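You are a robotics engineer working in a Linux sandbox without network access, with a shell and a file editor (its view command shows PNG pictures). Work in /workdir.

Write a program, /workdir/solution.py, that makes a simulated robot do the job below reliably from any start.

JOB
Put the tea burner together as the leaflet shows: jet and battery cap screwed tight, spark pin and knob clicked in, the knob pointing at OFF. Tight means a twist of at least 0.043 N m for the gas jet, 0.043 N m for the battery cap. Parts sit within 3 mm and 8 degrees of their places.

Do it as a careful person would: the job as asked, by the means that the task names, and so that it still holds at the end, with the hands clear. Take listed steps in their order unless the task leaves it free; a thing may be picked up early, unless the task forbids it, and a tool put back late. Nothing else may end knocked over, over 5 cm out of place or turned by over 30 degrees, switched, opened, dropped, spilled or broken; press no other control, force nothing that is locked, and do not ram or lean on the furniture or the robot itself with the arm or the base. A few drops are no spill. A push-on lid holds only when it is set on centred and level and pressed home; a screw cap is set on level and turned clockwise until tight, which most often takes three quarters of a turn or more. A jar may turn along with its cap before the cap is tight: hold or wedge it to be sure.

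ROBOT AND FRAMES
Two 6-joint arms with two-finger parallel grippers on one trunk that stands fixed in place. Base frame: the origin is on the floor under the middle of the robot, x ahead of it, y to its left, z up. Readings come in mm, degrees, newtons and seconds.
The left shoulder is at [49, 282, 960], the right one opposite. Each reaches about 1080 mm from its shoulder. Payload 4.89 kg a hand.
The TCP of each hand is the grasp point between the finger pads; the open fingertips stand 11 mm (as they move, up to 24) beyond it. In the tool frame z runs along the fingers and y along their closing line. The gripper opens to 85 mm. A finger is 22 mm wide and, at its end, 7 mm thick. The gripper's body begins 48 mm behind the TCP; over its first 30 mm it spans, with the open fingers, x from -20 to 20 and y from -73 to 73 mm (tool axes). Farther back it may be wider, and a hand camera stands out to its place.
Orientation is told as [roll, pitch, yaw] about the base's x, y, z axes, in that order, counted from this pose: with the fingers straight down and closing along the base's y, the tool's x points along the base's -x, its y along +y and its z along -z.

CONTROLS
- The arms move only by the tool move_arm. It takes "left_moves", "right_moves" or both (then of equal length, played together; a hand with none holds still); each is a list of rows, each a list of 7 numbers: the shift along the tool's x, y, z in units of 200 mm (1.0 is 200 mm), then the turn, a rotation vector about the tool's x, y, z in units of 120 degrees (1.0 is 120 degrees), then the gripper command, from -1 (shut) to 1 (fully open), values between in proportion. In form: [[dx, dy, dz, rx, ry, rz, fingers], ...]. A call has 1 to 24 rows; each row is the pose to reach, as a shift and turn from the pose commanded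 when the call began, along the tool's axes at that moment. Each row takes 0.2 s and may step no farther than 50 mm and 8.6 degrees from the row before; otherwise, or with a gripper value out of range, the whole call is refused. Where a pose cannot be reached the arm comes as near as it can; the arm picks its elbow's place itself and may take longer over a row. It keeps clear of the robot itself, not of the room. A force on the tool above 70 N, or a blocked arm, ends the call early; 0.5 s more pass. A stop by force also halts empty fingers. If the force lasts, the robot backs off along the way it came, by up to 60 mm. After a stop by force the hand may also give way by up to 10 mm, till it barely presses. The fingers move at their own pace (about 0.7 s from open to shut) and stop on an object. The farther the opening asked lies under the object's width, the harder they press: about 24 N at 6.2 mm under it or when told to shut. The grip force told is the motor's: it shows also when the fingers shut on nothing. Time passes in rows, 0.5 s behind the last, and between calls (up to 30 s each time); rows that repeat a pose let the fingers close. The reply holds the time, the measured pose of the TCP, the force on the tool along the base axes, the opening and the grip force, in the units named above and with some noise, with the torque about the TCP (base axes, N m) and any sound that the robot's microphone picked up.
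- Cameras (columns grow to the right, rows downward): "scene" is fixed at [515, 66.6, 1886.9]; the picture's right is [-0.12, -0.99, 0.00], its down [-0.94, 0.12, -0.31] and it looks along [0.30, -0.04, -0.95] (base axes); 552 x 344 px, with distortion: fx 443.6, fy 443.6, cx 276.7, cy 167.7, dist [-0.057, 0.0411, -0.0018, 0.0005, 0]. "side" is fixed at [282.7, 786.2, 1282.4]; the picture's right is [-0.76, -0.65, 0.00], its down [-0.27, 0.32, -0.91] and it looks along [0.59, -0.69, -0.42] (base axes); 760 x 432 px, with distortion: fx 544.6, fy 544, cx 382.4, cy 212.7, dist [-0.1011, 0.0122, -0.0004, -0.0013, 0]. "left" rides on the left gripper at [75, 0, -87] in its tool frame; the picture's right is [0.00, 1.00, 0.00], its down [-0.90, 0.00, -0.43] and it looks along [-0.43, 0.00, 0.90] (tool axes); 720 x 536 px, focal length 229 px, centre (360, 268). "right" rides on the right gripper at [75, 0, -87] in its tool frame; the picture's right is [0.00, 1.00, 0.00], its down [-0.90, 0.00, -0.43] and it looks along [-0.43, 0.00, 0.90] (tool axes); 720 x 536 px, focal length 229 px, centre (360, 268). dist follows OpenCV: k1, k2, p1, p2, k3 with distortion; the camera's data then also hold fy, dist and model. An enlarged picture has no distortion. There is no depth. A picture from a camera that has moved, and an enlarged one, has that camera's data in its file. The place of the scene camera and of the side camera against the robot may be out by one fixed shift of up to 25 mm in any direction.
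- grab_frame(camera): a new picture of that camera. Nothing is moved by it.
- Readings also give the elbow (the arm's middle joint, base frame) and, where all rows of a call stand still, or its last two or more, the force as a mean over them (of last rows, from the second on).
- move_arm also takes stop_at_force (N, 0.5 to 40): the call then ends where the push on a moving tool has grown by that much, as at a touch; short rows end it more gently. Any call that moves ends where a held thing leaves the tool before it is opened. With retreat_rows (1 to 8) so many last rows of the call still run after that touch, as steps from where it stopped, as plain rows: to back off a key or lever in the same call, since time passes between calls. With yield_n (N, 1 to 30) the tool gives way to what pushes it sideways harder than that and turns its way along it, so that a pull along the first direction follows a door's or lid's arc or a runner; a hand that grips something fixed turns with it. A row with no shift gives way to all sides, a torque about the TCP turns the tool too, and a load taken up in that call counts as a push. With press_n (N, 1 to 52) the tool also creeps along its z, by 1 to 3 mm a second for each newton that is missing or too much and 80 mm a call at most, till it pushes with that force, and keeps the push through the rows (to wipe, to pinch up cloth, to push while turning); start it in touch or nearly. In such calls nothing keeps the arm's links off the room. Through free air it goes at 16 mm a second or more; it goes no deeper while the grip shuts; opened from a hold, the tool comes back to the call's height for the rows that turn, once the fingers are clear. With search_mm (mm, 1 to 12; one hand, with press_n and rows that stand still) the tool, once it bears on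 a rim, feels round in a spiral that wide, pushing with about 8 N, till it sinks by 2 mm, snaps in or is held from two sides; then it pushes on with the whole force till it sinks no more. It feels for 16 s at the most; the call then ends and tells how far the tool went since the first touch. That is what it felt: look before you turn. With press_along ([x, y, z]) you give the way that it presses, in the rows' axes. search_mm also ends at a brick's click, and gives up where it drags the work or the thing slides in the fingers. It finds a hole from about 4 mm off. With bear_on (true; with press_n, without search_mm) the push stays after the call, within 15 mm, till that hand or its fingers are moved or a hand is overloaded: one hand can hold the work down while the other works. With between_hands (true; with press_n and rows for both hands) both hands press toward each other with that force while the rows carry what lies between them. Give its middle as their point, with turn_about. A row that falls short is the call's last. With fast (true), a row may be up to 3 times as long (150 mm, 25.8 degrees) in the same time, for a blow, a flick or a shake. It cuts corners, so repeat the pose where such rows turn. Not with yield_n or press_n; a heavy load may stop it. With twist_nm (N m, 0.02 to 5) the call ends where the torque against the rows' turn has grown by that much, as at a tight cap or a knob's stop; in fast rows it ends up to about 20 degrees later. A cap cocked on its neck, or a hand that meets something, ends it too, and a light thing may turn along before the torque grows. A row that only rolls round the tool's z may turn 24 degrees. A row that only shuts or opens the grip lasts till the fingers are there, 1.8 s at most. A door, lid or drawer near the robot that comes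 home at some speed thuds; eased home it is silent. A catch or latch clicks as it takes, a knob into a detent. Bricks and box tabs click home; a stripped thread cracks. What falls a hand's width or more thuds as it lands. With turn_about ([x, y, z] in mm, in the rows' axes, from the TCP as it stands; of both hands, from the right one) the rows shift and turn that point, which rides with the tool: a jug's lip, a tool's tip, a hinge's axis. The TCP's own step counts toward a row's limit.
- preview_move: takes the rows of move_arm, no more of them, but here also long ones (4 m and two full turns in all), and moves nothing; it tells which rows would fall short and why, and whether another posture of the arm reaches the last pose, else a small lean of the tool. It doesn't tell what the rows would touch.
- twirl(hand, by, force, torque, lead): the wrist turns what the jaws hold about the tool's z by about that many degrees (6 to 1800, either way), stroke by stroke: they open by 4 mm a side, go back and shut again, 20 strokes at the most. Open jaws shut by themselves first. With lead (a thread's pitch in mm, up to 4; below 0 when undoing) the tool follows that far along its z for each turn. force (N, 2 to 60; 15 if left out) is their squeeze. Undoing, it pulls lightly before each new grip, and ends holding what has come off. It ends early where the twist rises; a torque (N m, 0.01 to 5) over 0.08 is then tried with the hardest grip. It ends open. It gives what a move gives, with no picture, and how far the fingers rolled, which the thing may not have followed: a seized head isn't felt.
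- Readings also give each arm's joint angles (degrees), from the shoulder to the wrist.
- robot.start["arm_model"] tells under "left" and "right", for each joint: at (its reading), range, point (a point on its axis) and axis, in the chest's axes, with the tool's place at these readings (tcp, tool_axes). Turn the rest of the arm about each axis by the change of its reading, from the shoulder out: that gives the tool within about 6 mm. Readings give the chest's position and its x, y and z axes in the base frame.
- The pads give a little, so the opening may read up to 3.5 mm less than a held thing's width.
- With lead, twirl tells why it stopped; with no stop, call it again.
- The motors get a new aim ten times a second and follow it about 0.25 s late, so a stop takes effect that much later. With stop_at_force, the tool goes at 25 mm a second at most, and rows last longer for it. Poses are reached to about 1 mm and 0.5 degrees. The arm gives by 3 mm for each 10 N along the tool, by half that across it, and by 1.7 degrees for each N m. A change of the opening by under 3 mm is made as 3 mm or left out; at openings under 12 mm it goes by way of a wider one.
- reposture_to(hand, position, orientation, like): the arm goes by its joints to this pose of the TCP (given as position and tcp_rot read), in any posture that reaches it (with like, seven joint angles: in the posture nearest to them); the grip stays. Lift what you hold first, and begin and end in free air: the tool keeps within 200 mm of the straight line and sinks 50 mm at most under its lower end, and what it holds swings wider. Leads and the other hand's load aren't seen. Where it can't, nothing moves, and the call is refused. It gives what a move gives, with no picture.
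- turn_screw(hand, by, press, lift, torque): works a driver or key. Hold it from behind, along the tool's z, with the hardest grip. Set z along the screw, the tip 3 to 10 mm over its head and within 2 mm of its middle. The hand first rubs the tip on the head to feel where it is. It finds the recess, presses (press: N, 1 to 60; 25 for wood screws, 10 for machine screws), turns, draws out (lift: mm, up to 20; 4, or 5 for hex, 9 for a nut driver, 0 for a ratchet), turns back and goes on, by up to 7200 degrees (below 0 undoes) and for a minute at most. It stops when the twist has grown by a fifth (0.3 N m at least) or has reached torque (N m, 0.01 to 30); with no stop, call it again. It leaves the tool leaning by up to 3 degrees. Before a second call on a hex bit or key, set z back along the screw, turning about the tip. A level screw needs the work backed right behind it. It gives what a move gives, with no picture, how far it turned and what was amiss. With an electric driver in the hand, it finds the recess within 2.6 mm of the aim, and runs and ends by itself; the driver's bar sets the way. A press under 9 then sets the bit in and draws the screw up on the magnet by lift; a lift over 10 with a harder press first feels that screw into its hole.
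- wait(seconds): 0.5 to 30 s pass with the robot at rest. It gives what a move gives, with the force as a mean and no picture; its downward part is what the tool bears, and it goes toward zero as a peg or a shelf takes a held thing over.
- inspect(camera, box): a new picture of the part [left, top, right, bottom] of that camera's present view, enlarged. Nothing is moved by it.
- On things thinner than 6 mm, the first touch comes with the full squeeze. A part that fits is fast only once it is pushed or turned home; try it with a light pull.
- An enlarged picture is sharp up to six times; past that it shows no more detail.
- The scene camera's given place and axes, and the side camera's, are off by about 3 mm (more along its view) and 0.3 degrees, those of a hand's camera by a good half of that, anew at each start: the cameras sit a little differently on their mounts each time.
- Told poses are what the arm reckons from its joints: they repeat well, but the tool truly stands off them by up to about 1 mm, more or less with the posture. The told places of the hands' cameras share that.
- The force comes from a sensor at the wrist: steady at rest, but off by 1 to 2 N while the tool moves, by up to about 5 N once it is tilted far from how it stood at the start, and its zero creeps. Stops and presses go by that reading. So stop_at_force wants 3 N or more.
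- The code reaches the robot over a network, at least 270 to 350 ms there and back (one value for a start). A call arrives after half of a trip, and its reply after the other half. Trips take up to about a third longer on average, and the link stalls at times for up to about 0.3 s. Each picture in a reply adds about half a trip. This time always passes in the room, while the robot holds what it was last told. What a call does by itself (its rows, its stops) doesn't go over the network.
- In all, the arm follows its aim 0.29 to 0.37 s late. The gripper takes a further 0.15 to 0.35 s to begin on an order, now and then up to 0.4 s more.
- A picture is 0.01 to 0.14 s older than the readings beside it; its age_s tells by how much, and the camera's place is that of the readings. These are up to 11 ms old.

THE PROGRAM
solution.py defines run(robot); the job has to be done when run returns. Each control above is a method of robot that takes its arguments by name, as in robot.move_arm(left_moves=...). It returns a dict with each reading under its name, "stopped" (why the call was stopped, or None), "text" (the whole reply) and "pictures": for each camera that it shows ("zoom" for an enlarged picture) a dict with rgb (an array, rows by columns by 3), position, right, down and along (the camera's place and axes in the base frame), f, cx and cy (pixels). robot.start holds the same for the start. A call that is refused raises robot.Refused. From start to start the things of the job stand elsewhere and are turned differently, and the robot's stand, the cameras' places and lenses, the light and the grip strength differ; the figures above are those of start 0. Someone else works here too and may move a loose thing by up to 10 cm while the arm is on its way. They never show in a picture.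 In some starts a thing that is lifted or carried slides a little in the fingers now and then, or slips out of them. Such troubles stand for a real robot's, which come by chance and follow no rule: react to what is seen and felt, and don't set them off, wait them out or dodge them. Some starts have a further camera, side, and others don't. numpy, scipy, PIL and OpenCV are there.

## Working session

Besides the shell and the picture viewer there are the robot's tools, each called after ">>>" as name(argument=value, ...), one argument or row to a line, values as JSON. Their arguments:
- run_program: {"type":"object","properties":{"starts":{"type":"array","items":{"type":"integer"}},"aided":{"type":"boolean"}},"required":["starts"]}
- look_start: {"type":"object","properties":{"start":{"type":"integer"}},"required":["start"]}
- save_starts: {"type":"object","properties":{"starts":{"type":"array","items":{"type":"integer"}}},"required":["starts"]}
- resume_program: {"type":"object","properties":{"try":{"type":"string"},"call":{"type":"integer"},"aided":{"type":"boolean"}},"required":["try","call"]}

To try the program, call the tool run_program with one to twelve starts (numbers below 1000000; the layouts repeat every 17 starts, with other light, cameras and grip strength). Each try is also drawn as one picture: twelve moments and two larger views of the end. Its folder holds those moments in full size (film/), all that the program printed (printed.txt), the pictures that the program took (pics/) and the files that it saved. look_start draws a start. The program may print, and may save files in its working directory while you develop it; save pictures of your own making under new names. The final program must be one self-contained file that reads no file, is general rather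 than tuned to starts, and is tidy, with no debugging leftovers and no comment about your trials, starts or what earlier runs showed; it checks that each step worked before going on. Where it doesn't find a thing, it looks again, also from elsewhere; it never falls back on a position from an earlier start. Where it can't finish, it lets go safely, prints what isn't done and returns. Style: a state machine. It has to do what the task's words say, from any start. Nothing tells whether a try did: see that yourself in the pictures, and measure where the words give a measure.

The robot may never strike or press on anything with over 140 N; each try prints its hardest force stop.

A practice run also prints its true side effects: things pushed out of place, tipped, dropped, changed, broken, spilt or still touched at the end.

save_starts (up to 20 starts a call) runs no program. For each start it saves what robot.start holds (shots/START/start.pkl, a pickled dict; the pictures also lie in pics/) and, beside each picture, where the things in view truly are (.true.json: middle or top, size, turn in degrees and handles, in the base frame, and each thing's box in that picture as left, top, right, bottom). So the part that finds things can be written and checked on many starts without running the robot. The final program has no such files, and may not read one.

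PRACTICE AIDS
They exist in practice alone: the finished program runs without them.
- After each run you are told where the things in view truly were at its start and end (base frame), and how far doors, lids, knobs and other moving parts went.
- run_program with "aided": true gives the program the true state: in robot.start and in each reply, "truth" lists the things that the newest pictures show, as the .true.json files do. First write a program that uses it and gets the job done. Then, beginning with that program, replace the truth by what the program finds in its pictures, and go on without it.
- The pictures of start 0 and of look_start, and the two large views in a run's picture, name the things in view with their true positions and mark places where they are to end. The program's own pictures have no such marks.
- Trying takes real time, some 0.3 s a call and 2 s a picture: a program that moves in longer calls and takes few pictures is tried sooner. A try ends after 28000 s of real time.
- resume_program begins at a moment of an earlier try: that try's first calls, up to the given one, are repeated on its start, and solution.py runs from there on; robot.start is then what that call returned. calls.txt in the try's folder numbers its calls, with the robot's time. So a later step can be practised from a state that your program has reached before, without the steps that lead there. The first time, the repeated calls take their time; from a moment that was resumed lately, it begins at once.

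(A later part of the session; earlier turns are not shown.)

```bash
cd /workdir/dev; cat p9_job.py
```

```text
# ---------------------------------------------------------------- the job

USUAL_TABLE = 740.0
LOOKOUTS = ((780, 250), (780, 130), (780, 390), (700, 250))
SEEN, GLIMPSED = 0.4, 0.25
TWIST = 0.1
NUDGE = 36.0
PATIENCE = 12


class Job:
    """The state machine. Each state does one thing, checks it, and returns the next state."""

    def __init__(self, robot):
        self.readings = Readings(robot)
        self.hands = [Hand(self.readings, name) for name in ('left', 'right')]
        self.table, self.table_felt = USUAL_TABLE, False
        self.poses, self.ground, self.colours = {}, None, {}
        self.todo, self.done = list(PARTS), []
        self.block_shift = np.zeros(3)
        self.move = self.held = None
        self.begin_step()

    def begin_step(self):
        self.setbacks, self.bumps, self.dead_ends, self.misses = [], [], [], 0
        self.lost_at, self.placed = None, False

    # What is known

    @property
    def part(self):
        return self.move.part

    @property
    def hand(self):
        return self.move.hand

    def clouds(self, *without):
        return [moved(pose, SHAPES[name].points) for name, pose in self.poses.items() if name not in without]

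    def relief(self, *without):
        return Relief(self.table, self.clouds(*without) + ([self.ground.clutter] if self.ground else []), self.bumps)

    def clues(self, hand, view, near):
        known = {name: pose for name, pose in self.poses.items() if name != self.todo[0]}
        return Clues(view, self.colours[hand.name], self.ground, known, near)

    def neighbours(self, name, reach):
        """The loose things within reach of a thing, the nearest first."""
        room = Relief(self.table, [moved(self.poses[name], SHAPES[name].points)]).room
        gaps = {other: room(moved(pose, SHAPES[other].points[::7])).min()
                for other, pose in self.poses.items() if other not in (name, 'body', *self.done)}
        return sorted((other for other in gaps if gaps[other] < reach), key=gaps.get)

    def update(self, name, pose):
        """Notes a thing's pose; the fitted parts go along with the body."""
        for fitted in self.done if name == 'body' else ():
            self.poses[fitted] = pose @ inv(self.poses['body']) @ self.poses[fitted]
        self.poses[name] = pose

    def track(self, name, view, reach, in_front=NO_POINTS):
        """Corrects the place of the body or a fitted part by a picture. Returns whether it was seen."""
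        before, focus = self.poses[name], self.seat(PARTS[self.todo[0]])
        view = view.toward(focus, self.clouds(name) + [in_front])
        turning = {} if name in PARTS and PARTS[name].symmetry == ROUND else {'c': reach / 5}
        pose, score = fit_shape([view], SHAPES[name], before, motions_of(x=reach, y=reach, **turning, z=0.3), 2, focus[:3, 3])
        debug.fitted(view, 'mate' if reach < 5 else 'wide', name, pose, score, before) #DBG
        if score > GLIMPSED:
            self.update(name, raised(pose, (before - pose)[2, 3]))
        return score > GLIMPSED

    def seat(self, part):
        """Where a part belongs, going by where its mate is."""
        seat = self.poses['body'] @ part.seat
        if part.mate != 'body':
            seat[:2, 3] = self.poses[part.mate][:2, 3]
        return seat

    def seated(self, part, pose):
        """Whether a part in this pose is in its place."""
        error = inv(self.seat(part)) @ pose
        off = moved(error, part.shape.middle) - part.shape.middle
        askew = wrap(heading(error[:3, 0]), 360 / len(part.symmetry)) if part.keyed else 0.0
        return norm(off[:2]) < 3 and abs(off[2]) < 3 and tilt_of(error) < 8 and abs(askew) < 8

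    def bare_spots(self, near, count, part=None):
        """Places on the table with room for a part or else for the shut fingers, each with its cost."""
        spots = self.ground.spots
        if part:
            room = self.relief(part.name).room(spots) - breadth(part.shape.at(part.rest)) / 2
        else:
            room = self.relief().room(spots) - 2 * PAD
        costs = np.linalg.norm(spots - near[:2, 3], axis=1) / 250 + np.maximum(70 - room, 0) / 25
        costs[room < 15] = np.inf
        for _ in range(count):
            if np.isfinite(costs).any():
                spot = spots[costs.argmin()]
                yield spot, costs.min()
                costs[np.linalg.norm(spots - spot, axis=1) < 90] = np.inf

    def rests(self, part, near):
        """Poses on the bare table in which a part can be put down, each with its cost."""
        rest = part.rest if tilt_of(near) > 45 else np.eye(4)
        yaws = ROUND if tilt_of(rest) > 45 else range(0, 360 // len(part.symmetry), 15)
        return [(shift(*spot, self.table) @ turn(z=yaw) @ rest, cost) for spot, cost in self.bare_spots(near, 6, part) for yaw in yaws]

    def holding(self):
        return self.held is not None and abs(self.hand.opening - self.move.grip.width) < min(5, self.move.grip.width / 2)

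    def height(self):
        """How far the held part is over its target."""
        return (self.hand.pose @ self.held - self.move.target)[2, 3]

    def load(self, hand):
        """Points of what a hand carries, in the tool's frame."""
        if self.held is None or hand is not self.hand:
            return NO_POINTS
        points = self.part.shape.points
        return moved(self.held, points[::len(points) // 600 + 1])

    def park(self, *working):
        """Takes the idle hands well out of the way."""
        for hand in sorted(self.hands, key=lambda hand: -hand.side * hand.pose[1, 3]):
            spot = shift(420, hand.side * 600, self.table + 260) @ turn(z=hand.side * 30) @ FINGERS_DOWN
            if hand not in working and norm((hand.pose - spot)[:3, 3]) > 30:
                hand.travel(spot, self.relief(), opening=WIDE_OPEN)

    def adopt(self, moves):
        """Takes up the first of these moves that the arm can make."""
        for move in moves:
            hand, relief = move.hand, self.relief(move.part.name)
            self.park(hand)
            source, target = move.source @ move.grip.tool, move.target @ move.grip.tool
            fetch = hand.route(hand.pose, source, relief, fast=True) if self.held is None else [hand.pose]
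            if hand.can_follow(fetch + hand.route(fetch[-1], target, relief, fast=True)):
                self.move = move
                debug.planned(move) #DBG
                return True
        return False

    def setback(self, trouble, remedy):
        """The state that deals with a trouble, unless this step has had too many."""
        self.setbacks.append(trouble)
        debug.say('SETBACK', self.todo[0], trouble, '->', remedy.__name__) #DBG
        return remedy if len(self.setbacks) <= PATIENCE else self.give_up

    def try_again(self, trouble):
        """Offers the held part to its seat anew: as before, then turned otherwise, then with another grip."""
        tries = self.setbacks.count(trouble)
        if tries:
            self.bumps.append(self.move.target @ inv(self.held))
        return self.setback(trouble, (self.carry, self.aim, self.put_down)[tries % 3])

    # Finding things

    def survey(self):
        """Looks over the whole table with both hands' cameras; after a miss, from elsewhere."""
        x, y = LOOKOUTS[self.misses % len(LOOKOUTS)]
        for hand in sorted(self.hands, key=lambda hand: hand.side * hand.pose[1, 3]):
            lookout = shift(x, hand.side * y, self.table + 425) @ turn(y=-10) @ FINGERS_DOWN
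            hand.travel(lookout, self.relief(), self.load(hand), None if len(self.load(hand)) else WIDE_OPEN)
        if self.held is not None and not self.holding():
            return self.setback('it slipped out of the fingers', self.let_go)
        views = []
        for hand in self.hands:
            middle = hand.pose[1, 3]
            views.append(hand.look(lattice(585, 1210, middle - 330, middle + 330, self.table, self.table, 700), 0))
            views[-1].fingers = np.vstack([views[-1].fingers, moved(hand.pose, self.load(hand))])
        survey, part = Survey(views, self.table, self.poses), PARTS[self.todo[0]]
        survey.find(['body'])
        if 'body' not in survey.poses:
            self.misses += 1
            return self.setback('the body was not found', self.survey)
        if 'body' not in self.poses or rows_between(self.poses['body'], survey.poses['body'], 6, 2) > 1:
            self.update('body', survey.poses['body'])
        for name in self.done:
            survey.accept(name, self.poses[name])
        loose = [name for name in ('block', *self.todo) if self.held is None or name != self.part.name]
        survey.find(loose)
        debug.surveyed(views, survey) #DBG
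        self.poses.update({name: survey.poses[name] for name in loose if name in survey.poses})
        self.colours = {hand.name: chart.colour for hand, chart in zip(self.hands, survey.charts)}
        if self.ground is None or (self.lost_at is None and set(loose) <= set(survey.poses)):
            self.ground = Ground(survey)
        if self.lost_at is None and self.misses < 2 and not set(loose) <= set(self.poses):
            self.misses += 1
            return self.survey
        if not self.table_felt:
            return self.feel_table
        if self.held is not None:
            return self.aim
        if self.lost_at is not None:
            zones = [(self.lost_at, 90 + 25 * self.misses, 60000)]
            zones += [(survey.poses[part.name][:3, 3], 15, 5000)] if part.name in survey.poses else []
            clues = [self.clues(hand, view, np.append(self.lost_at[:2], self.table + 30)) for hand, view in zip(self.hands, views)]
            self.poses[part.name] = hunt(clues, part.shape, self.relief(part.name), zones, self.dead_ends[-2:])[0]
            debug.say('LEAD', part.name, self.poses[part.name]) #DBG
            return self.search
        if part.name not in self.poses:
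            self.misses += 1
            return self.setback('it was not found', self.survey)
        return self.choose

    def search(self):
        """Looks from two sides at where the next part may be, and works out how it lies."""
        part, relief = PARTS[self.todo[0]], self.relief()
        lead, clues = self.poses[part.name], []
        place = moved(lead, part.shape.middle)
        hand = max(self.hands, key=lambda hand: hand.side * place[1])
        self.park(hand)
        for side in (-1, 1):
            yaw = math.degrees(hand.bearing(place)) + side * (40, 20, 60)[self.misses % 3]
            spot = hand.within_reach(shift(*place) @ turn(z=yaw) @ turn(y=-10) @ FINGERS_DOWN, 70)
            lift = max(relief.overlap(spot, np.vstack([gripper_points(round(WIDE_OPEN), 4), HOUSING]), ROOMY) + 35, 100)
            hand.travel(hand.within_reach(raised(spot, lift)), relief, opening=WIDE_OPEN)
            clues.append(self.clues(hand, hand.look(moved(lead, some(part.shape.points, 500)), 25 + breadth(part.shape) / 8), place))
        pose, score = make_out(clues, part, self.relief(part.name), lead)
        debug.fitted(clues[-1].view, 'made out', part.name, pose, score, lead) #DBG
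        if self.placed:
            self.track('body', hand.look(), 8)
        if score > GLIMPSED and (self.placed or not part.proud) and self.seated(part, pose):
            self.poses[part.name] = self.seat(part)
            return self.next_step
        if score < SEEN:
            del self.poses[part.name]
            self.dead_ends.append(place)
            self.misses += 1
            return self.setback('it was not found again', self.survey)
        self.poses[part.name], self.lost_at = pose, moved(pose, part.shape.middle)
        return self.choose

    def feel_table(self):
        """Learns the table's height by a light touch on a bare spot; a surprise is checked elsewhere."""
        hand = self.hands[1]
        touches = [shift(*spot, self.table + tip_reach(SHUT)) @ FINGERS_DOWN for spot, _ in self.bare_spots(hand.pose, 8)]
        touches = [touch for touch in touches if hand.posture(raised(touch, 60))[0] > 40]
        touch = touches[self.misses % len(touches)] if touches else None
        self.park(hand)
        if touch is None or hand.travel(raised(touch, 40), self.relief(), opening=SHUT):
            self.misses += 1
            return self.setback('the table could not be felt', self.survey)
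        hand.play(paced([hand.pose, raised(touch, 6)], 4) + paced([raised(touch, 6), raised(touch, -25)], 1.5), stop_at_force=4)
        error = (hand.pose - touch)[2, 3]
        debug.say('TABLE', error, touch) #DBG
        hand.rise(40)
        self.table += error
        self.poses = {name: raised(pose, error) for name, pose in self.poses.items()}
        self.table_felt = abs(error) < 4
        if not self.table_felt:
            self.misses += 1
            return self.setback('the table was not at the height supposed', self.survey)
        return self.choose

    # Taking a part

    def choose(self):
        """Picks the hand and the grip for the next part."""
        part = PARTS[self.todo[0]]
        if part.name not in self.poses:
            return self.survey
        pose, relief = self.poses[part.name], self.relief(part.name)
        if self.adopt(plan_moves(self.hands, part, pose, self.seat(part), relief, self.rests(part, pose))):
            return self.approach
        spots = list(self.bare_spots(pose, 5, part))
        if spots and tilt_of(pose) > 10 and not part.lies and self.adopt(plan_righting(self.hands, part, pose, relief, spots)):
            return self.approach
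        return self.make_room

    def make_room(self):
        """Plans to set a neighbour a little aside that keeps the fingers from the next part."""
        part, moves = PARTS[self.todo[0]], []
        pose = self.poses[part.name]
        away = Relief(self.table, [moved(pose, part.shape.points)]).room
        for name in self.neighbours(part.name, 45):
            other, relief = PARTS.get(name, BLOCK), self.relief(name)
            picks = cheapest(ways_to_take(self.hands, other, self.poses[name], relief), 6)
            in_the_way = any(ways_to_take(self.hands, part, pose, self.relief(part.name, name)))
            for step in np.vstack([circle(NUDGE, 0, 9), circle(NUDGE * 0.6, 0, 9)]):
                rest = shift(*step - self.block_shift * (other is BLOCK)) @ self.poses[name]
                points = moved(rest, other.shape.points[::7])
                room, inland = relief.room(points).min(), np.linalg.norm(self.ground.spots - rest[:2, 3], axis=1).min(initial=99) < 30
                if room > 4 and inland and norm((rest - self.poses[name])[:3, 3]) > 10:
                    cost = 20 * (not in_the_way) - min(away(points).min(), 40) / 4 - min(room, 12) / 3
                    moves += [to_rest(pick, rest, relief, cost) for pick in picks]
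        self.misses += 1
        return self.setback('no grip on it is free', self.approach if self.adopt(cheapest(moves, 12)) else self.survey)

    def approach(self):
        """Hovers over the part and takes a close look at it and its neighbours."""
        part, hand, move = self.part, self.hand, self.move
        relief, tool = self.relief(), move.source @ move.grip.tool
        lift = max(relief.overlap(tool, gripper_points(round(move.grip.opening), 4), ROOMY) + 15, 30)
        if hand.travel(hand.within_reach(raised(tool, lift)), relief, opening=move.grip.opening):
            return self.setback('the hand did not get to it', self.survey)
        view = hand.look(moved(move.source, part.shape.points[::20]), 22)
        pose, score = settle(view, part.name, self.poses[part.name], 9, self.clouds(part.name))
        debug.fitted(view, 'seen', part.name, pose, score, self.poses[part.name]) #DBG
        if score < SEEN:
            trouble = 'it was not where it had been'
            if trouble in self.setbacks and part.name == self.todo[0]:
                self.lost_at = moved(move.source, part.shape.middle)
                self.misses += 1
            return self.setback(trouble, self.survey)
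        self.poses[part.name] = pose
        for name in self.neighbours(part.name, 25):
            near, score = settle(view, name, self.poses[name], 6, self.clouds(name), trust_turn=True)
            debug.fitted(view, 'neighbour', name, near, score, self.poses[name]) #DBG
            if score > SEEN:
                self.poses[name] = near
        planned = move.source
        move.source = min((pose @ turn(z=a) for a in part.symmetry), key=lambda p: norm(turn_of(inv(planned) @ p)))
        change = rows_between(tool, move.source @ move.grip.tool, 1.5, 3)
        free = np.isfinite(strain(hand, move.source[None] @ move.grip.tool, move.grip, self.relief(part.name))[0])
        if change > 8 or (change > 1 and not free):
            return self.setback('it lay otherwise than it had seemed', self.choose)
        return self.pick

    def pick(self):
        """Grips the part; one that sits on its seat already is first tried with a light pull."""
        part, hand, move = self.part, self.hand, self.move
        tool = move.source @ move.grip.tool
        above = raised(tool, min((hand.pose - tool)[2, 3], 25))
        hand.go(above, tool, stop_at_force=8)
        if norm((hand.pose - tool)[:3, 3]) > 2.5:
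            hand.rise(40)
            self.bumps.append(tool)
            return self.setback('something was in the way of the fingers', self.choose)
        hand.set_fingers(SHUT)
        self.held = shift(*(inv(hand.pose) @ tool)[:3, 3] * [1, 0, 1]) @ inv(move.grip.tool)
        if not self.holding():
            return self.setback('the fingers did not close on it', self.let_go)
        del self.poses[part.name]
        if part.name == self.todo[0]:
            self.lost_at, self.placed = None, False
        if part.proud and norm((move.source - self.seat(part))[:3, 3]) < 6 and hand.push(8, 8):
            move.target, move.final = raised(move.source, (self.seat(part) - move.source)[2, 3]), True
            return self.unscrew if part.pitch else self.click
        return self.carry

    # Putting it in its place

    def as_held(self):
        """The present move, with the grip as it has turned out."""
        return replace(self.move, cost=0.0, grip=replace(self.move.grip, tool=inv(self.held)))

    def aim(self):
        """Chooses anew where to take the held part: to its seat if the present grip allows, else to the table."""
        moves = [to_seat(self.as_held(), self.seat(self.part), self.relief())] if self.part.name == self.todo[0] else []
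        return self.carry if self.adopt(cheapest(moves, 1)) else self.put_down

    def put_down(self):
        """Finds a place on the table for the held part."""
        move, relief = self.as_held(), self.relief()
        moves = [to_rest(move, rest, relief, cost) for rest, cost in self.rests(self.part, move.source)]
        if self.part is BLOCK or not self.adopt(cheapest(moves, 12)):
            self.move = replace(move, target=move.source, final=False, tipping=False)
        return self.carry

    def carry(self):
        hand, move = self.hand, self.move
        height = self.part.entry + 12 if move.final else 15
        short = hand.travel(hand.within_reach(raised(move.target, height) @ inv(self.held), 2), self.relief(), self.load(hand))
        if not self.holding():
            return self.setback('it slipped out of the fingers', self.let_go)
        if short:
            return self.setback('the hand did not get there with it', self.put_down)
        return self.sight if move.final else self.lower

    def sight(self):
        """Measures the held part and its mate in one picture."""
        part, hand, move = self.part, self.hand, self.move
        expected = hand.pose @ self.held
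        outline = part.shape.points[::20]
        view = hand.look(np.vstack([moved(expected, outline), moved(move.target, outline), moved(move.target, circle(30, 0, 10))]))
        pinch = moved(hand.pose, [0, 0, tip_reach(move.grip.width) - 5])
        taken = move.source @ move.grip.tool
        level = expected @ inv(move.source) @ turn(z=heading(taken[:3, 1]) - 90)
        close = view.toward(expected)
        pose, score = fit_shape([close], part.shape, expected, motions_of(level, x=1.5, b=3, z=0.5, y=0.4, a=2, c=2), 2, pinch)
        debug.fitted(view, 'held', part.name, pose, score, expected) #DBG
        slid, better = fit_shape([close], part.shape, expected, motions_of(hand.pose, x=9, z=9, b=16, y=0.5, a=3, c=3), 3, pinch)
        debug.say('   loose', slid, better, (slid - pose)[:3, 3]) #DBG
        if better > score + 0.1:
            pose, score = slid, better
            debug.fitted(view, 'slid', part.name, pose, score, expected) #DBG
        if score < GLIMPSED:
            return self.setback('it could not be made out in the fingers', self.put_down)
        self.held = inv(hand.pose) @ pose
        before, in_front = self.seat(part), moved(pose, part.shape.points)
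        if not self.track('body', hand.look(), 8, in_front):
            return self.setback('the body was not where it had been', self.survey)
        if not self.track(part.mate, view, 2, in_front) and part.mate != 'body':
            return self.setback(f'the {part.mate} was not where it had been', self.survey)
        move.target = self.seat(part) @ inv(before) @ move.target
        return self.lower

    def lower(self):
        """Lowers the part till it touches, and feels for the way in if that is too early."""
        part, hand, move = self.part, self.hand, self.move
        tool = move.target @ inv(self.held)
        entry, proud = (part.entry, part.proud) if move.final else (2, 0)
        over, near = raised(tool, entry + 5), raised(tool, min(entry, 8) + 1)
        self.readings.heard = ''
        hand.go(over)
        touched = hand.play(paced([over, near], 3) + paced([near, raised(tool, -9)], 1.6), stop_at_force=5)
        debug.say('LOWERED', touched, 'height', self.height(), 'off', (hand.pose @ self.held - move.target)[:2, 3]) #DBG
        if not self.holding():
            return self.setback('it slipped out of the fingers', self.let_go)
        if not move.final:
            return self.release
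        if self.height() > proud + 1.8:
            hand.feel_round()
            debug.say('SEARCHED height', self.height(), 'off', (hand.pose @ self.held - move.target)[:2, 3]) #DBG
        if not touched or self.height() > proud + 1.8 or norm((hand.pose @ self.held - move.target)[:2, 3]) > 8:
            return self.try_again('it did not go down to its seat')
        return self.screw if part.pitch else self.click if part.proud else self.release

    def click(self):
        """Pushes the part straight down, harder each time, till it snaps in or bears a light pull."""
        hand = self.hand
        for force in (20, 32):
            hand.push(-self.height() - 0.8 * force - 4, force)
            debug.say('PRESSED height', self.height(), self.readings.heard) #DBG
            if 'snap' in self.readings.heard:
                return self.release
            if self.height() > 3:
                break
        before = self.height()
        if before < 1.5 and hand.push(7, 5) and self.height() < before + 1:
            return self.release
        return self.try_again('it did not click in')

    def wind(self, amount, torque):
        """Turns the held part clockwise, or back for an amount below zero, stroke by stroke.

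        Returns how far it went, and whether the twist rose by the torque twice in a row.
        """
        part, hand, move = self.part, self.hand, self.move
        way, start = math.copysign(1, amount), min(self.height(), part.proud)
        axis, home = move.target[:3, 3], move.target @ inv(self.held)
        turned, angle, stopped, tight = 0.0, 0.0, False, False

        def tool(at, done):
            height = np.clip(start - way * (0.7 + part.pitch * done / 360), 0, part.proud + 1)
            return raised(turned_about(home, axis, turn(z=-way * at)), height)

        angles = np.arange(-360, 361, 5)
        barred = angles[~np.isfinite(strain(hand, np.array([tool(a, 0) for a in angles]), move.grip, self.relief()))]
        first, last = barred[barred < -10].max(initial=-320) + 5, barred[barred > 10].min(initial=320) - 5
        step = 360 / len(part.symmetry)
        debug.say('SWEEP', first, last) #DBG
        while turned < abs(amount) and last - first >= step + 20 and not tight:
            if last - angle < (20 if stopped else 5):
                back = angle - (angle - first) // step * step
                hand.set_fingers(move.grip.opening)
                hand.play([tool(a, turned) for a in (*np.arange(angle, back, -15)[1:], back, back)], fast=True)
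                hand.set_fingers(SHUT)
                angle = back
                if abs(hand.opening - move.grip.width) > 3:
                    break
            confirming, goal = stopped, min(last, angle + 20) if stopped else last
            path = np.linspace(angle, goal, math.ceil((goal - angle) / (2 if confirming else 7.5)) + 1)[1:]
            stopped = hand.play([tool(a, turned + a - angle) for a in path], twist_nm=torque)
            reached = last + 15 - (last + 15 + way * (heading(hand.pose[:3, 1]) - heading(home[:3, 1]))) % 360
            turned, angle, tight = turned + reached - angle, reached, stopped and confirming
            debug.say('STROKE', stopped, 'angle', angle, 'turned', turned, 'height', self.height()) #DBG
        move.target = move.target @ turn(z=-way * angle)
        return turned, tight

    def screw(self):
        """Screws the part on till it is tight, which must not be long before the thread's end."""
        length = 360 * self.part.turns
        turned, tight = self.wind(length + 720, TWIST)
        debug.say('TIGHT', self.part.name, tight, turned, self.height()) #DBG
        if not self.holding():
            return self.setback('it came off its thread', self.let_go)
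        if tight and turned > length - 240:
            return self.release
        return self.setback('it sat askew on its thread' if tight else 'it did not come tight', self.unscrew)

    def unscrew(self):
        """Takes the part off its thread for a fresh start."""
        self.wind(-360 * self.part.turns - 90, 5 * TWIST)
        if not self.holding():
            return self.setback('it came off its thread', self.let_go)
        if self.hand.push(8, 8):
            return self.setback('it stuck on its thread', self.unscrew)
        return self.try_again('it had to be unscrewed')

    def release(self):
        hand, move = self.hand, self.move
        self.poses[self.part.name], self.held, self.placed = move.target, None, move.final
        self.block_shift += (move.target - move.source)[:3, 3] * (self.part is BLOCK)
        hand.set_fingers(move.grip.opening)
        hand.rise(45)
        if move.tipping:
            self.lost_at = move.target[:3, 3]
        return self.check if move.final else self.setback('it had to be gripped anew', self.search if move.tipping else self.choose)

    def check(self):
        """Looks whether the part sits in its place; in doubt, it is looked at from two more sides."""
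        part, hand, move = self.part, self.hand, self.move
        view = hand.look(moved(move.target, part.shape.points[::20]), 15).toward(move.target, self.clouds(part.name))
        turning = {} if part.symmetry == ROUND else {'c': 30 if part.pitch else 8}
        pose, score = fit_shape([view], part.shape, move.target, motions_of(x=4, y=4, **turning, z=2, a=3, b=3), 2 + len(turning))
        debug.fitted(view, 'check', part.name, pose, score, move.target) #DBG
        if score > SEEN and self.seated(part, pose):
            return self.next_step
        self.lost_at = move.target[:3, 3]
        return self.setback('it was not seen in its place', self.search)

    def next_step(self):
        self.done.append(self.todo.pop(0))
        self.begin_step()
        return self.choose if self.todo else self.finish

    # Troubles, and the end

    def let_go(self):
        """Opens a hand that has lost its part, and backs off to look again."""
        if self.part.name == self.todo[0]:
            self.lost_at = moved(self.hand.pose @ self.held, self.part.shape.middle)
        self.held = None
        self.hand.set_fingers(self.move.grip.opening)
        self.hand.rise(45)
        return self.survey

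    def give_up(self):
        """Sets down what is held: on the bare table if that works, else where it is."""
        if self.holding():
            fast = self.move.final and self.height() < self.part.entry and self.hand.push(8, 8)
            if not fast and len(self.setbacks) == PATIENCE + 1:
                return self.put_down
            self.hand.push(self.table - self.hand.pose[2, 3], 4)
            self.let_go()
        return self.finish

    def finish(self):
        if self.todo:
            print(f'Stopped at the {self.todo[0]}: {self.setbacks[PATIENCE]}. Not done: {", ".join(self.todo)}.')
        else:
            print('The tea burner is put together.')
        self.park()
        debug.verdict(self) #DBG


def run(robot):
    job = Job(robot)
    state = job.survey
    while state:
        debug.entered(job, state) #DBG
        state = state()
```

```bash
cd /workdir/dev; cat p1_geometry.py p2_shapes.py p3_parts.py p4_vision.py
```

```text
"""Puts the tea burner together as its leaflet shows.

Lengths are in mm, angles in degrees, and a pose is a 4 x 4 matrix in the base frame.
"""
import copy
import functools
import itertools
import math
from dataclasses import dataclass, replace

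import cv2
import numpy as np
from scipy.spatial.transform import Rotation

# ---------------------------------------------------------------- poses

UP = np.array([0.0, 0.0, 1.0])
FINGERS_DOWN = np.diag([-1.0, 1.0, -1.0, 1.0])
NO_POINTS = np.zeros((0, 3))


def shift(x=0.0, y=0.0, z=0.0):
    pose = np.eye(4)
    pose[:3, 3] = x, y, z
    return pose


def turn(x=0.0, y=0.0, z=0.0):
    """The pose turned by this rotation vector."""
    pose = np.eye(4)
    pose[:3, :3] = cv2.Rodrigues(np.radians([x, y, z]).astype(float))[0]
    return pose


def turn_of(pose):
    return np.degrees(Rotation.from_matrix(pose[:3, :3]).as_rotvec())


def inv(pose):
    return np.linalg.inv(pose)


def moved(pose, points):
    return np.asarray(points, float) @ pose[:3, :3].T + pose[:3, 3]


def riding(poses, points):
    """The points as each of the poses carries them."""
    return points @ np.swapaxes(poses[..., :3, :3], -1, -2) + poses[..., None, :3, 3]


def turned_about(pose, point, rotation):
    return shift(*point) @ rotation @ shift(*-np.asarray(point, float)) @ pose


def norm(vector):
    return float(np.linalg.norm(vector))


def unit(vectors):
    vectors = np.asarray(vectors, float)
    return vectors / (np.linalg.norm(vectors, axis=-1, keepdims=True) + 1e-12)


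def some(items, count):
    """At most so many of the items, evenly spread."""
    return np.asarray(items)[np.linspace(0, len(items) - 1, min(count, len(items))).round().astype(int)]


def wrap(angle, period=360.0):
    return (angle + period / 2) % period - period / 2


def heading(vector):
    return math.degrees(math.atan2(vector[1], vector[0]))


def angle_between(a, b):
    return math.degrees(math.acos(np.clip(unit(a) @ unit(b), -1.0, 1.0)))


def tilt_of(pose):
    return angle_between(pose[:3, 2], UP)


def swing(a, b):
    """The shortest turn that takes direction a to direction b."""
    axis = np.cross(a, b)
    if norm(axis) < 1e-9:
        axis = np.cross(a, [0.6, 0.8, 0.0])
    return turn(*unit(axis) * angle_between(a, b))


# ---------------------------------------------------------------- shapes

TABLE, BLACK, GREY, YELLOW, RED, BLUE = range(6)


class Shape:
    """A solid as surface points with their paint, sharp edges, and round walls.

    An edge point is four vectors: its place, its tangent and the normals of the faces that meet there.
    """

    def __init__(self, *pieces):
        self.points = np.zeros((0, 3))
        self.paint = np.zeros(0, int)
        self.edges = np.zeros((0, 4, 3))
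        self.walls = []
        for piece in pieces:
            self.add(piece.points, piece.paint, piece.edges, piece.walls)

    def add(self, points=(), paint=0, edges=(), walls=()):
        points = np.reshape(points, (-1, 3))
        self.points = np.vstack([self.points, points])
        self.paint = np.concatenate([self.paint, np.broadcast_to(paint, len(points))])
        self.edges = np.vstack([self.edges, np.reshape(edges, (-1, 4, 3))])
        self.walls += list(walls)
        return self

    @property
    def middle(self):
        return (self.points.min(0) + self.points.max(0)) / 2

    def at(self, pose):
        walls = [(pose @ frame, a, b) for frame, a, b in self.walls]
        return Shape().add(moved(pose, self.points), self.paint, moved_edges(pose, self.edges), walls)

    def around(self, *angles):
        return Shape(*[self.at(turn(z=a)) for a in angles])

    def where(self, keep):
        on_face = keep(self.points)
        return Shape().add(self.points[on_face], self.paint[on_face], self.edges[keep(self.edges[:, 0])], self.walls)

    def outline(self, eye):
        """The edges that face the eye, with the sides of the round walls."""
        facing = (self.edges[:, 2:] * unit(eye - self.edges[:, :1])).sum(2).max(1) > 0
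        edges = [self.edges[facing]]
        for frame, (r0, z0), (r1, z1) in self.walls:
            ex, ey, ez = moved(inv(frame), eye)
            cosine = (r0 + (r1 - r0) * (ez - z0) / (z1 - z0)) / max(math.hypot(ex, ey), 1e-6)
            for side in (-1, 1) if abs(cosine) < 1 else ():
                bearing = turn(z=heading([ex, ey]) + side * math.degrees(math.acos(cosine)))
                normal = [z1 - z0, 0, r0 - r1]
                edges.append(moved_edges(frame @ bearing, edge_line([r0, 0, z0], [r1, 0, z1], normal, normal)))
        return np.vstack(edges)


def moved_edges(pose, edges):
    edges = edges @ pose[:3, :3].T
    edges[:, 0] += pose[:3, 3]
    return edges


def spaced(a, b, step):
    a, b = np.asarray(a, float), np.asarray(b, float)
    count = max(1, math.ceil(norm(b - a) / step))
    return a + np.outer((np.arange(count) + 0.5) / count, b - a)


def edge_line(a, b, *normals):
    return np.stack(np.broadcast_arrays(spaced(a, b, 0.8), unit(np.subtract(b, a)), *unit(normals)), 1)


def circle(radius, z, step):
    a = np.linspace(0, 2 * np.pi, max(8, math.ceil(2 * np.pi * radius / step)), endpoint=False)
    return np.stack([radius * np.cos(a), radius * np.sin(a), np.full(len(a), float(z))], 1)


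def lathe(paint, *profile, step=0.7):
    """A profile of (radius, height) corners turned round z; an outer wall runs upward."""
    shape = Shape()
    faces = {}
    for a, b in zip(profile, profile[1:]):
        shape.add(np.vstack([circle(r, z, step) for r, z in [a, *spaced(a, b, step), b]]), paint)
        if b[1] > a[1] + 1.5:
            shape.add(walls=[(np.eye(4), a, b)])
        for corner in (a, b):
            faces.setdefault(corner, []).append(unit([b[1] - a[1], a[0] - b[0]]))
    for (r, z), normals in faces.items():
        if r > 0:
            rim = circle(r, z, 0.8)
            outward = unit(rim * [1, 1, 0])
            sides = [n[0] * outward + n[1] * UP for n in (normals[0], normals[-1])]
            shape.add(edges=np.stack([rim, np.cross(UP, outward), *sides], 1))
    return shape


def prism(paint, corners, z0, z1, step=0.7, upright_edges=True):
    """A convex outline, counterclockwise, drawn up from z0 to z1."""
    shape = Shape()
    corners = np.array(corners, float)
    ends = np.roll(corners, -1, 0)
    normals = unit(np.cross(np.pad(ends - corners, ((0, 0), (0, 1))), UP))
    spans = [spaced([a], [b], step)[:, 0] for a, b in zip(corners.min(0), corners.max(0))]
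    face = np.stack(np.meshgrid(*spans), -1).reshape(-1, 2)
    heights = np.linspace(z0, z1, math.ceil((z1 - z0) / step) + 1)
    for a, b, normal, before in zip(corners, ends, normals, np.roll(normals, 1, 0)):
        face = face[(face - a) @ normal[:2] <= 0]
        side = np.vstack([a, spaced(a, b, step)])
        shape.add(np.column_stack([np.tile(side, (len(heights), 1)), np.repeat(heights, len(side))]), paint)
        shape.add(edges=edge_line((*a, z0), (*b, z0), normal, -UP))
        shape.add(edges=edge_line((*a, z1), (*b, z1), normal, UP))
        if upright_edges:
            shape.add(edges=edge_line((*a, z0), (*a, z1), normal, before))
    for z in (z0, z1):
        shape.add(np.column_stack([face, np.full(len(face), float(z))]), paint)
    return shape


def box(paint, x0, x1, y0, y1, z0, z1, step=0.7):
    return prism(paint, [(x0, y0), (x1, y0), (x1, y1), (x0, y1)], z0, z1, step)


def soft_box(paint, x, y, z0, z1, radius):
    """A box round the z axis whose edges are rounded, so that only its outline shows."""
    shape = Shape()
    x, y, z1 = x - radius, y - radius, z1 - radius
    for a, b, c in radius * np.vstack([np.eye(3), [0.55] * 3]):
        shape.add(box(paint, -x - a, x + a, -y - b, y + b, z0, z1 + c).points, paint)
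    corners = np.array([(x, y, z1), (-x, y, z1), (-x, -y, z1), (x, -y, z1)])
    for corner, following in zip(corners, np.roll(corners, 1, 0)):
        for end in (following, [*corner[:2], z0 + radius]):
            shape.add(walls=[(shift(*corner) @ swing(UP, end - corner), (radius, 0), (radius, norm(end - corner)))])
    return shape


def hexagon(across_flats):
    return [moved(turn(z=a), [across_flats / math.sqrt(3), 0, 0])[:2] for a in range(30, 390, 60)]


def rounded(x0, x1, y0, y1, radius):
    middles = [(x1 - radius, y1 - radius), (x0 + radius, y1 - radius),
               (x0 + radius, y0 + radius), (x1 - radius, y0 + radius)]
    return [moved(shift(*m) @ turn(z=90 * k + a), [radius, 0, 0])[:2]
            for k, m in enumerate(middles) for a in (0, 30, 60, 90)]


# ---------------------------------------------------------------- the things of the job
# Each shape stands on z = 0. The body's origin is under its burner, and x points to its back.

DECK = 70.0
PIN_SOCKET = (36.0, 0.0)
VALVE = (-133.0, -60.0)
BATTERY_TUBE = (-133.0, 65.0)
DIAGONALS = (45, 135, 225, 315)

BODY = Shape(
    prism(GREY, rounded(-169.3, 100.7, -115, 115, 12.5), 8, DECK, 1.4, upright_edges=False),
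    lathe(YELLOW, (6, 0), (6, 27), (0, 27)).at(shift(100, -70, 32) @ turn(y=90)),
    Shape(
        lathe(GREY, (15.9, 0), (15.9, 2.2), (15.1, 3), (9, 3)),
        lathe(YELLOW, (9, 3), (9, 12.2), (8.2, 13), (2.8, 13), (2.8, 16.5), (2, 18.3), (0, 18.3)),
        lathe(BLACK, (6.5, 0.6), (6.5, 8.3), (3.2, 8.3), (2.3, 7.4)).at(shift(*PIN_SOCKET)),
        lathe(GREY, (7.8, 0), (7.8, 4.8), (5.3, 4.9), (4.4, 4)).at(shift(78)).around(*DIAGONALS),
        lathe(GREY, (8, 0), (8, 7.3), (7.1, 8.3), (3, 8.3)).at(shift(*VALVE)),
        lathe(YELLOW, (3, 8.3), (3, 19), (2.1, 20.2), (0, 20.2)).at(shift(*VALVE)),
        lathe(BLACK, (10.5, 0), (10.5, 12), (8.8, 12), (7.8, 11), (7.8, 0)).at(shift(*BATTERY_TUBE)),
    ).at(shift(z=DECK)))

SHAPES = {
    'body': BODY,
    'gas jet': Shape(
        prism(YELLOW, hexagon(14.2), 0, 10), prism(YELLOW, hexagon(9.6), 10, 11.5).where(lambda p: p[:, 2] > 11.4),
        Shape().add(edges=edge_line((7.1, 4.1, 10), (4.8, 2.8, 11.5), UP, UP)).around(*range(0, 360, 60)),
        lathe(BLACK, (0.7, 11.5), (0, 11.5))),
    'drip ring': Shape(
        lathe(GREY, (53, 0), (63.5, 5.5), (65.5, 16), (63.2, 16), (61.3, 8), (52.4, 2.4), (16.8, 2.4))
        .where(lambda p: np.hypot(p[:, 0] - PIN_SOCKET[0], p[:, 1]) > 7.3),
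        lathe(GREY, (7.3, 2.4), (7.2, 2.4)).at(shift(*PIN_SOCKET))),
    'spark pin': Shape(
        lathe(GREY, (0, 0), (1.75, 0), (1.75, 7), (5, 7), (5, 32), (4, 33), (1, 33), (1, 39), (0, 39))),
    'burner cup': lathe(GREY, (9.5, 0), (15, 0), (15, 11.5), (29, 22), (29, 33), (26, 33), (25, 32), (25, 25), (9.5, 25), (9.5, 0)),
    'flame ring': lathe(YELLOW, (18, 0), (24.4, 0), (24.4, 6), (29, 6), (29, 16), (19, 16), (18, 15), (18, 0)),
    'burner cap': lathe(BLACK, (0, 0), (17.2, 0), (17.2, 6), (27, 6), (27, 11), (0, 12)),
    'pan support': Shape(
        lathe(BLACK, (74.5, 9), (81.5, 9), (81.5, 16), (74.5, 16), (74.5, 9)),
        Shape(lathe(BLACK, (0, 0), (3.3, 0), (3.3, 9)).at(shift(78)), box(BLACK, 73, 83, -2.5, 2.5, 16, 52),
              box(BLACK, 37.5, 83, -2.5, 2.5, 52, 64)).around(*DIAGONALS)),
    'trivet': Shape(
        lathe(GREY, (45, 7), (52, 7), (52, 13), (45, 13), (45, 7)),
        box(GREY, 15.5, 51, -2.3, 2.3, 11, 21).around(0, 90, 180, 270),
        Shape(box(GREY, 45, 52, 3.5, 8, 0, 7), box(GREY, 45, 52, -8, -3.5, 0, 7)).around(*DIAGONALS)),
    'knob collar': lathe(RED, (8.5, 0), (24, 0), (24, 8), (9.3, 8), (8.5, 7), (8.5, 0)),
    'gas knob': Shape(lathe(BLACK, (0, 0), (19, 0), (19, 8), (0, 8)), soft_box(BLACK, 18.8, 5.8, 8, 25.4, 2.8),
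                      box(GREY, 3, 17, -1.5, 1.5, 26, 26.1)),
    'battery': Shape(lathe(BLUE, (0, 0), (7.1, 0), (7.1, 34)), lathe(YELLOW, (7.1, 34), (7.1, 49), (2.7, 49)),
                     lathe(GREY, (2.7, 49), (2.7, 50), (0, 50))),
    'battery cap': lathe(BLACK, (0, 19), (11, 19), (11, 0.8), (11.8, 0), (15, 0), (15, 22), (13, 24), (0, 24)),
    'block': Shape(box(YELLOW, -50, 50, -25, 25, 0, 22).where(lambda p: np.hypot(p[:, 0] + 26, p[:, 1]) > 7.5),
                   lathe(YELLOW, (7.6, 22), (7.5, 22)).at(shift(-26)), lathe(YELLOW, (2.5, 22), (2.4, 22)).at(shift(26))),
}


# ---------------------------------------------------------------- fitting shapes to pictures

class View:
    """A picture with its camera; the camera's x is right, y is down and z is along."""

    def __init__(self, picture, camera, fingers=NO_POINTS):
        self.rgb = np.ascontiguousarray(picture['rgb'])
        self.height, self.width = self.rgb.shape[:2]
        self.focal = float(picture['f'])
        self.centre = np.array([picture['cx'] - 0.5, picture['cy'] - 0.5])
        if camera is None: #DBG
            camera = np.eye(4); camera[:3, :3] = np.array([picture['right'], picture['down'], picture['along']], float).T; camera[:3, 3] = picture['position'] #DBG
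        self.axes, self.eye = camera[:3, :3].T, camera[:3, 3]
        self.tone = np.log(cv2.GaussianBlur(self.rgb.astype(np.float32), (0, 0), 0.8) + 20)
        self.fingers = fingers
        self.cell, self.screen = 1.0, 1e6

    def project(self, points):
        """Pixels and depths of points."""
        local = (points - self.eye) @ self.axes.T
        depth = np.maximum(local[..., 2], 1.0)
        return self.centre + self.focal * local[..., :2] / depth[..., None], depth

    def inside(self, pixels, margin=0):
        return np.all((pixels >= margin) & (pixels <= [self.width - 1 - margin, self.height - 1 - margin]), -1)

    def depth_map(self, cloud, fatten):
        pixels, depth = self.project(cloud)
        keep = self.inside(pixels) & (depth > 1)
        columns, rows = (pixels[keep] / self.cell).astype(int).T
        nearest = np.full((int(self.height / self.cell) + 1, int(self.width / self.cell) + 1), 1e6, np.float32)
        np.minimum.at(nearest, (rows, columns), depth[keep].astype(np.float32))
        return cv2.erode(nearest, np.ones((2 * fatten + 1,) * 2, np.uint8))

    def toward(self, pose, past=()):
        """This view, made ready to look at a thing that the fingers and the clouds may hide."""
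        view = copy.copy(self)
        view.cell = float(np.clip(self.focal / self.project(pose[:3, 3])[1], 1.0, 20.0))
        view.screen = np.minimum(view.depth_map(self.fingers, 2), view.depth_map(np.vstack([NO_POINTS, *past]), 1))
        return view

    def shows(self, points, solid):
        """Which points are in the picture, and hidden neither by the solid nor by anything else."""
        pixels, depth = self.project(points)
        nearest = np.minimum(self.depth_map(solid, 0), self.screen)
        columns, rows = np.clip((pixels / self.cell).astype(int), 0, np.subtract(nearest.shape[::-1], 1)).T
        return self.inside(pixels, 4) & (depth < nearest[rows, columns] + 1.5)

    def visible_edges(self, shape, pose):
        edges = moved_edges(pose, shape.outline(moved(inv(pose), self.eye)))
        edges = edges[np.abs((unit(edges[:, 0] - self.eye) * edges[:, 1]).sum(1)) < 0.95]
        return edges[self.shows(edges[:, 0] + 1.2 * unit(edges[:, 2] + edges[:, 3]), moved(pose, shape.points))]


class EdgeScan:
    """The strength of the picture's edges along the normal of each visible model edge."""

    def __init__(self, view, edges, pivot, motions, reach):
        points, tangents = edges[:, 0], edges[:, 1]
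        pixels, depth = view.project(points)
        along = (view.project(points + 0.1 * tangents)[0] - pixels) * 10
        normals = unit(along)[:, ::-1] * [1, -1]
        self.scale = view.focal / np.median(depth)
        self.step = max(0.5, self.scale / 8)
        self.half = int(reach * self.scale / self.step) + 8
        self.offsets = np.arange(-self.half, self.half + 1) * self.step
        grid = (pixels[:, None] + self.offsets[None, :, None] * normals[:, None]).astype(np.float32)
        tone = cv2.remap(view.tone, grid[..., 0], grid[..., 1], cv2.INTER_LINEAR, borderMode=cv2.BORDER_REPLICATE)
        lag = max(1, round(1.0 / self.step))
        slope = np.linalg.norm(np.roll(tone, -lag, 1) - np.roll(tone, lag, 1), axis=2)
        slope[:, :lag] = slope[:, -lag:] = 0
        side = 3 * lag
        ridge = np.maximum(slope - 0.5 * np.minimum(np.roll(slope, side, 1), np.roll(slope, -side, 1)), 0)
        self.strength = (ridge ** 2 / (ridge ** 2 + 0.15 ** 2)).astype(np.float32)
        peak = (slope > np.roll(slope, 1, 1)) & (slope >= np.roll(slope, -1, 1))
        before, after = np.roll(slope, 1, 1), np.roll(slope, -1, 1)
        self.peak_weight = self.strength * peak
        self.peak_at = self.offsets + self.step * peak * (after - before) / (2 * np.maximum(2 * slope - before - after, 1e-6))
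        velocity = [m[:3] + np.cross(np.radians(m[3:]), points - pivot) for m in motions]
        self.gain = np.stack([((view.project(points + 0.05 * v)[0] - pixels) * normals).sum(1) * 20 for v in velocity], 1)

    def scores(self, trials, blur):
        """Mean edge strength for each row of trial motions."""
        width = 2 * int(blur * self.scale / self.step) + 1
        strength = cv2.blur(cv2.dilate(self.peak_weight, np.ones((1, width), np.uint8)), (width, 1))
        at = np.clip(np.rint(trials @ self.gain.T / self.step).astype(int) + self.half, 0, 2 * self.half)
        return strength[np.arange(len(strength)), at].mean(1)

    def pull(self, motion, softness):
        """For each edge point, how firmly and to what offset the picture draws it."""
        sigma = max(softness * self.scale, 0.6)
        weight = self.peak_weight * np.exp(-0.5 * ((self.peak_at - (self.gain @ motion)[:, None]) / sigma) ** 2)
        total = weight.sum(1)
        return total / (total + 0.15) / sigma ** 2, (weight * self.peak_at).sum(1) / (total + 1e-9), total


def motions_of(frame=np.eye(4), **spreads):
    """Free motions along (x, y, z) and about (a, b, c) a frame's axes, each as long as its expected size."""
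    rows = np.zeros((len(spreads), 6))
    for row, (name, spread) in zip(rows, spreads.items()):
        k = 'xyzabc'.index(name)
        row[k // 3 * 3:k // 3 * 3 + 3] = frame[:3, k % 3] * spread
    return rows


def fit_shape(views, shape, pose, motions, search=0, pivot=None, most=700):
    """Moves a shape by the free motions till its edges lie on the pictures'.

    The first `search` motions are tried over their whole range before all are refined.
    Returns the pose and the share of the visible edges that the pictures bear out.
    """
    pivot = moved(pose, shape.points.mean(0)) if pivot is None else pivot
    radius = np.linalg.norm(moved(pose, shape.edges[:, 0]) - pivot, axis=1).mean()
    travel = np.linalg.norm(motions[:, :3], axis=1) + np.radians(np.linalg.norm(motions[:, 3:], axis=1)) * radius
    total = np.zeros(len(motions))

    def posed(amounts):
        motion = amounts @ motions
        return shift(*motion[:3]) @ turned_about(pose, pivot, turn(*motion[3:]))

    def scan(reach):
        seen = [(view, view.visible_edges(shape, posed(total))) for view in views]
        return [EdgeScan(view, some(edges, most), pivot + (total @ motions)[:3], motions, reach)
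                for view, edges in seen if len(edges) >= 20]

    span = 1.0
    while search and span * travel[:search].max() > 0.8:
        scans = scan(span * norm(travel[:search]))
        if not scans:
            return pose, 0.0
        count = {1: 12, 2: 12, 3: 7}.get(search, 3)
        grain = max(span * travel[:search].max() / count, 0.4)
        axes = [np.linspace(-span, span, 2 * math.ceil(span * t / grain) + 1) for t in travel[:search]]
        trials = np.stack(np.meshgrid(*axes), -1).reshape(-1, search)
        trials = np.pad(trials, ((0, 0), (0, len(motions) - search)))
        score = np.mean([edges.scores(trials, grain * 0.6) for edges in scans], 0) - 0.01 * ((trials + total) ** 2).sum(1)
        total += trials[score.argmax()]
        span *= 0.35 if grain > 0.4 else 0.0
    for softness in ((0.8, 0.5), (0.35, 0.25)):
        scans = scan(3.0)
        if not scans:
            return pose, 0.0
        step, gain = np.zeros(len(motions)), np.vstack([edges.gain for edges in scans])
        for soft in np.repeat(softness, 8):
            weight, target, _ = np.hstack([edges.pull(step, soft) for edges in scans])
            weight *= min(1.0, 40 * len(scans) / len(weight))
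            step = np.linalg.solve(gain.T @ (gain * weight[:, None]) + np.eye(len(motions)), gain.T @ (weight * target) - total)
        total += step
    return posed(total), float(np.minimum(np.hstack([edges.pull(step, 0.4)[2] for edges in scans]), 1).mean())
```

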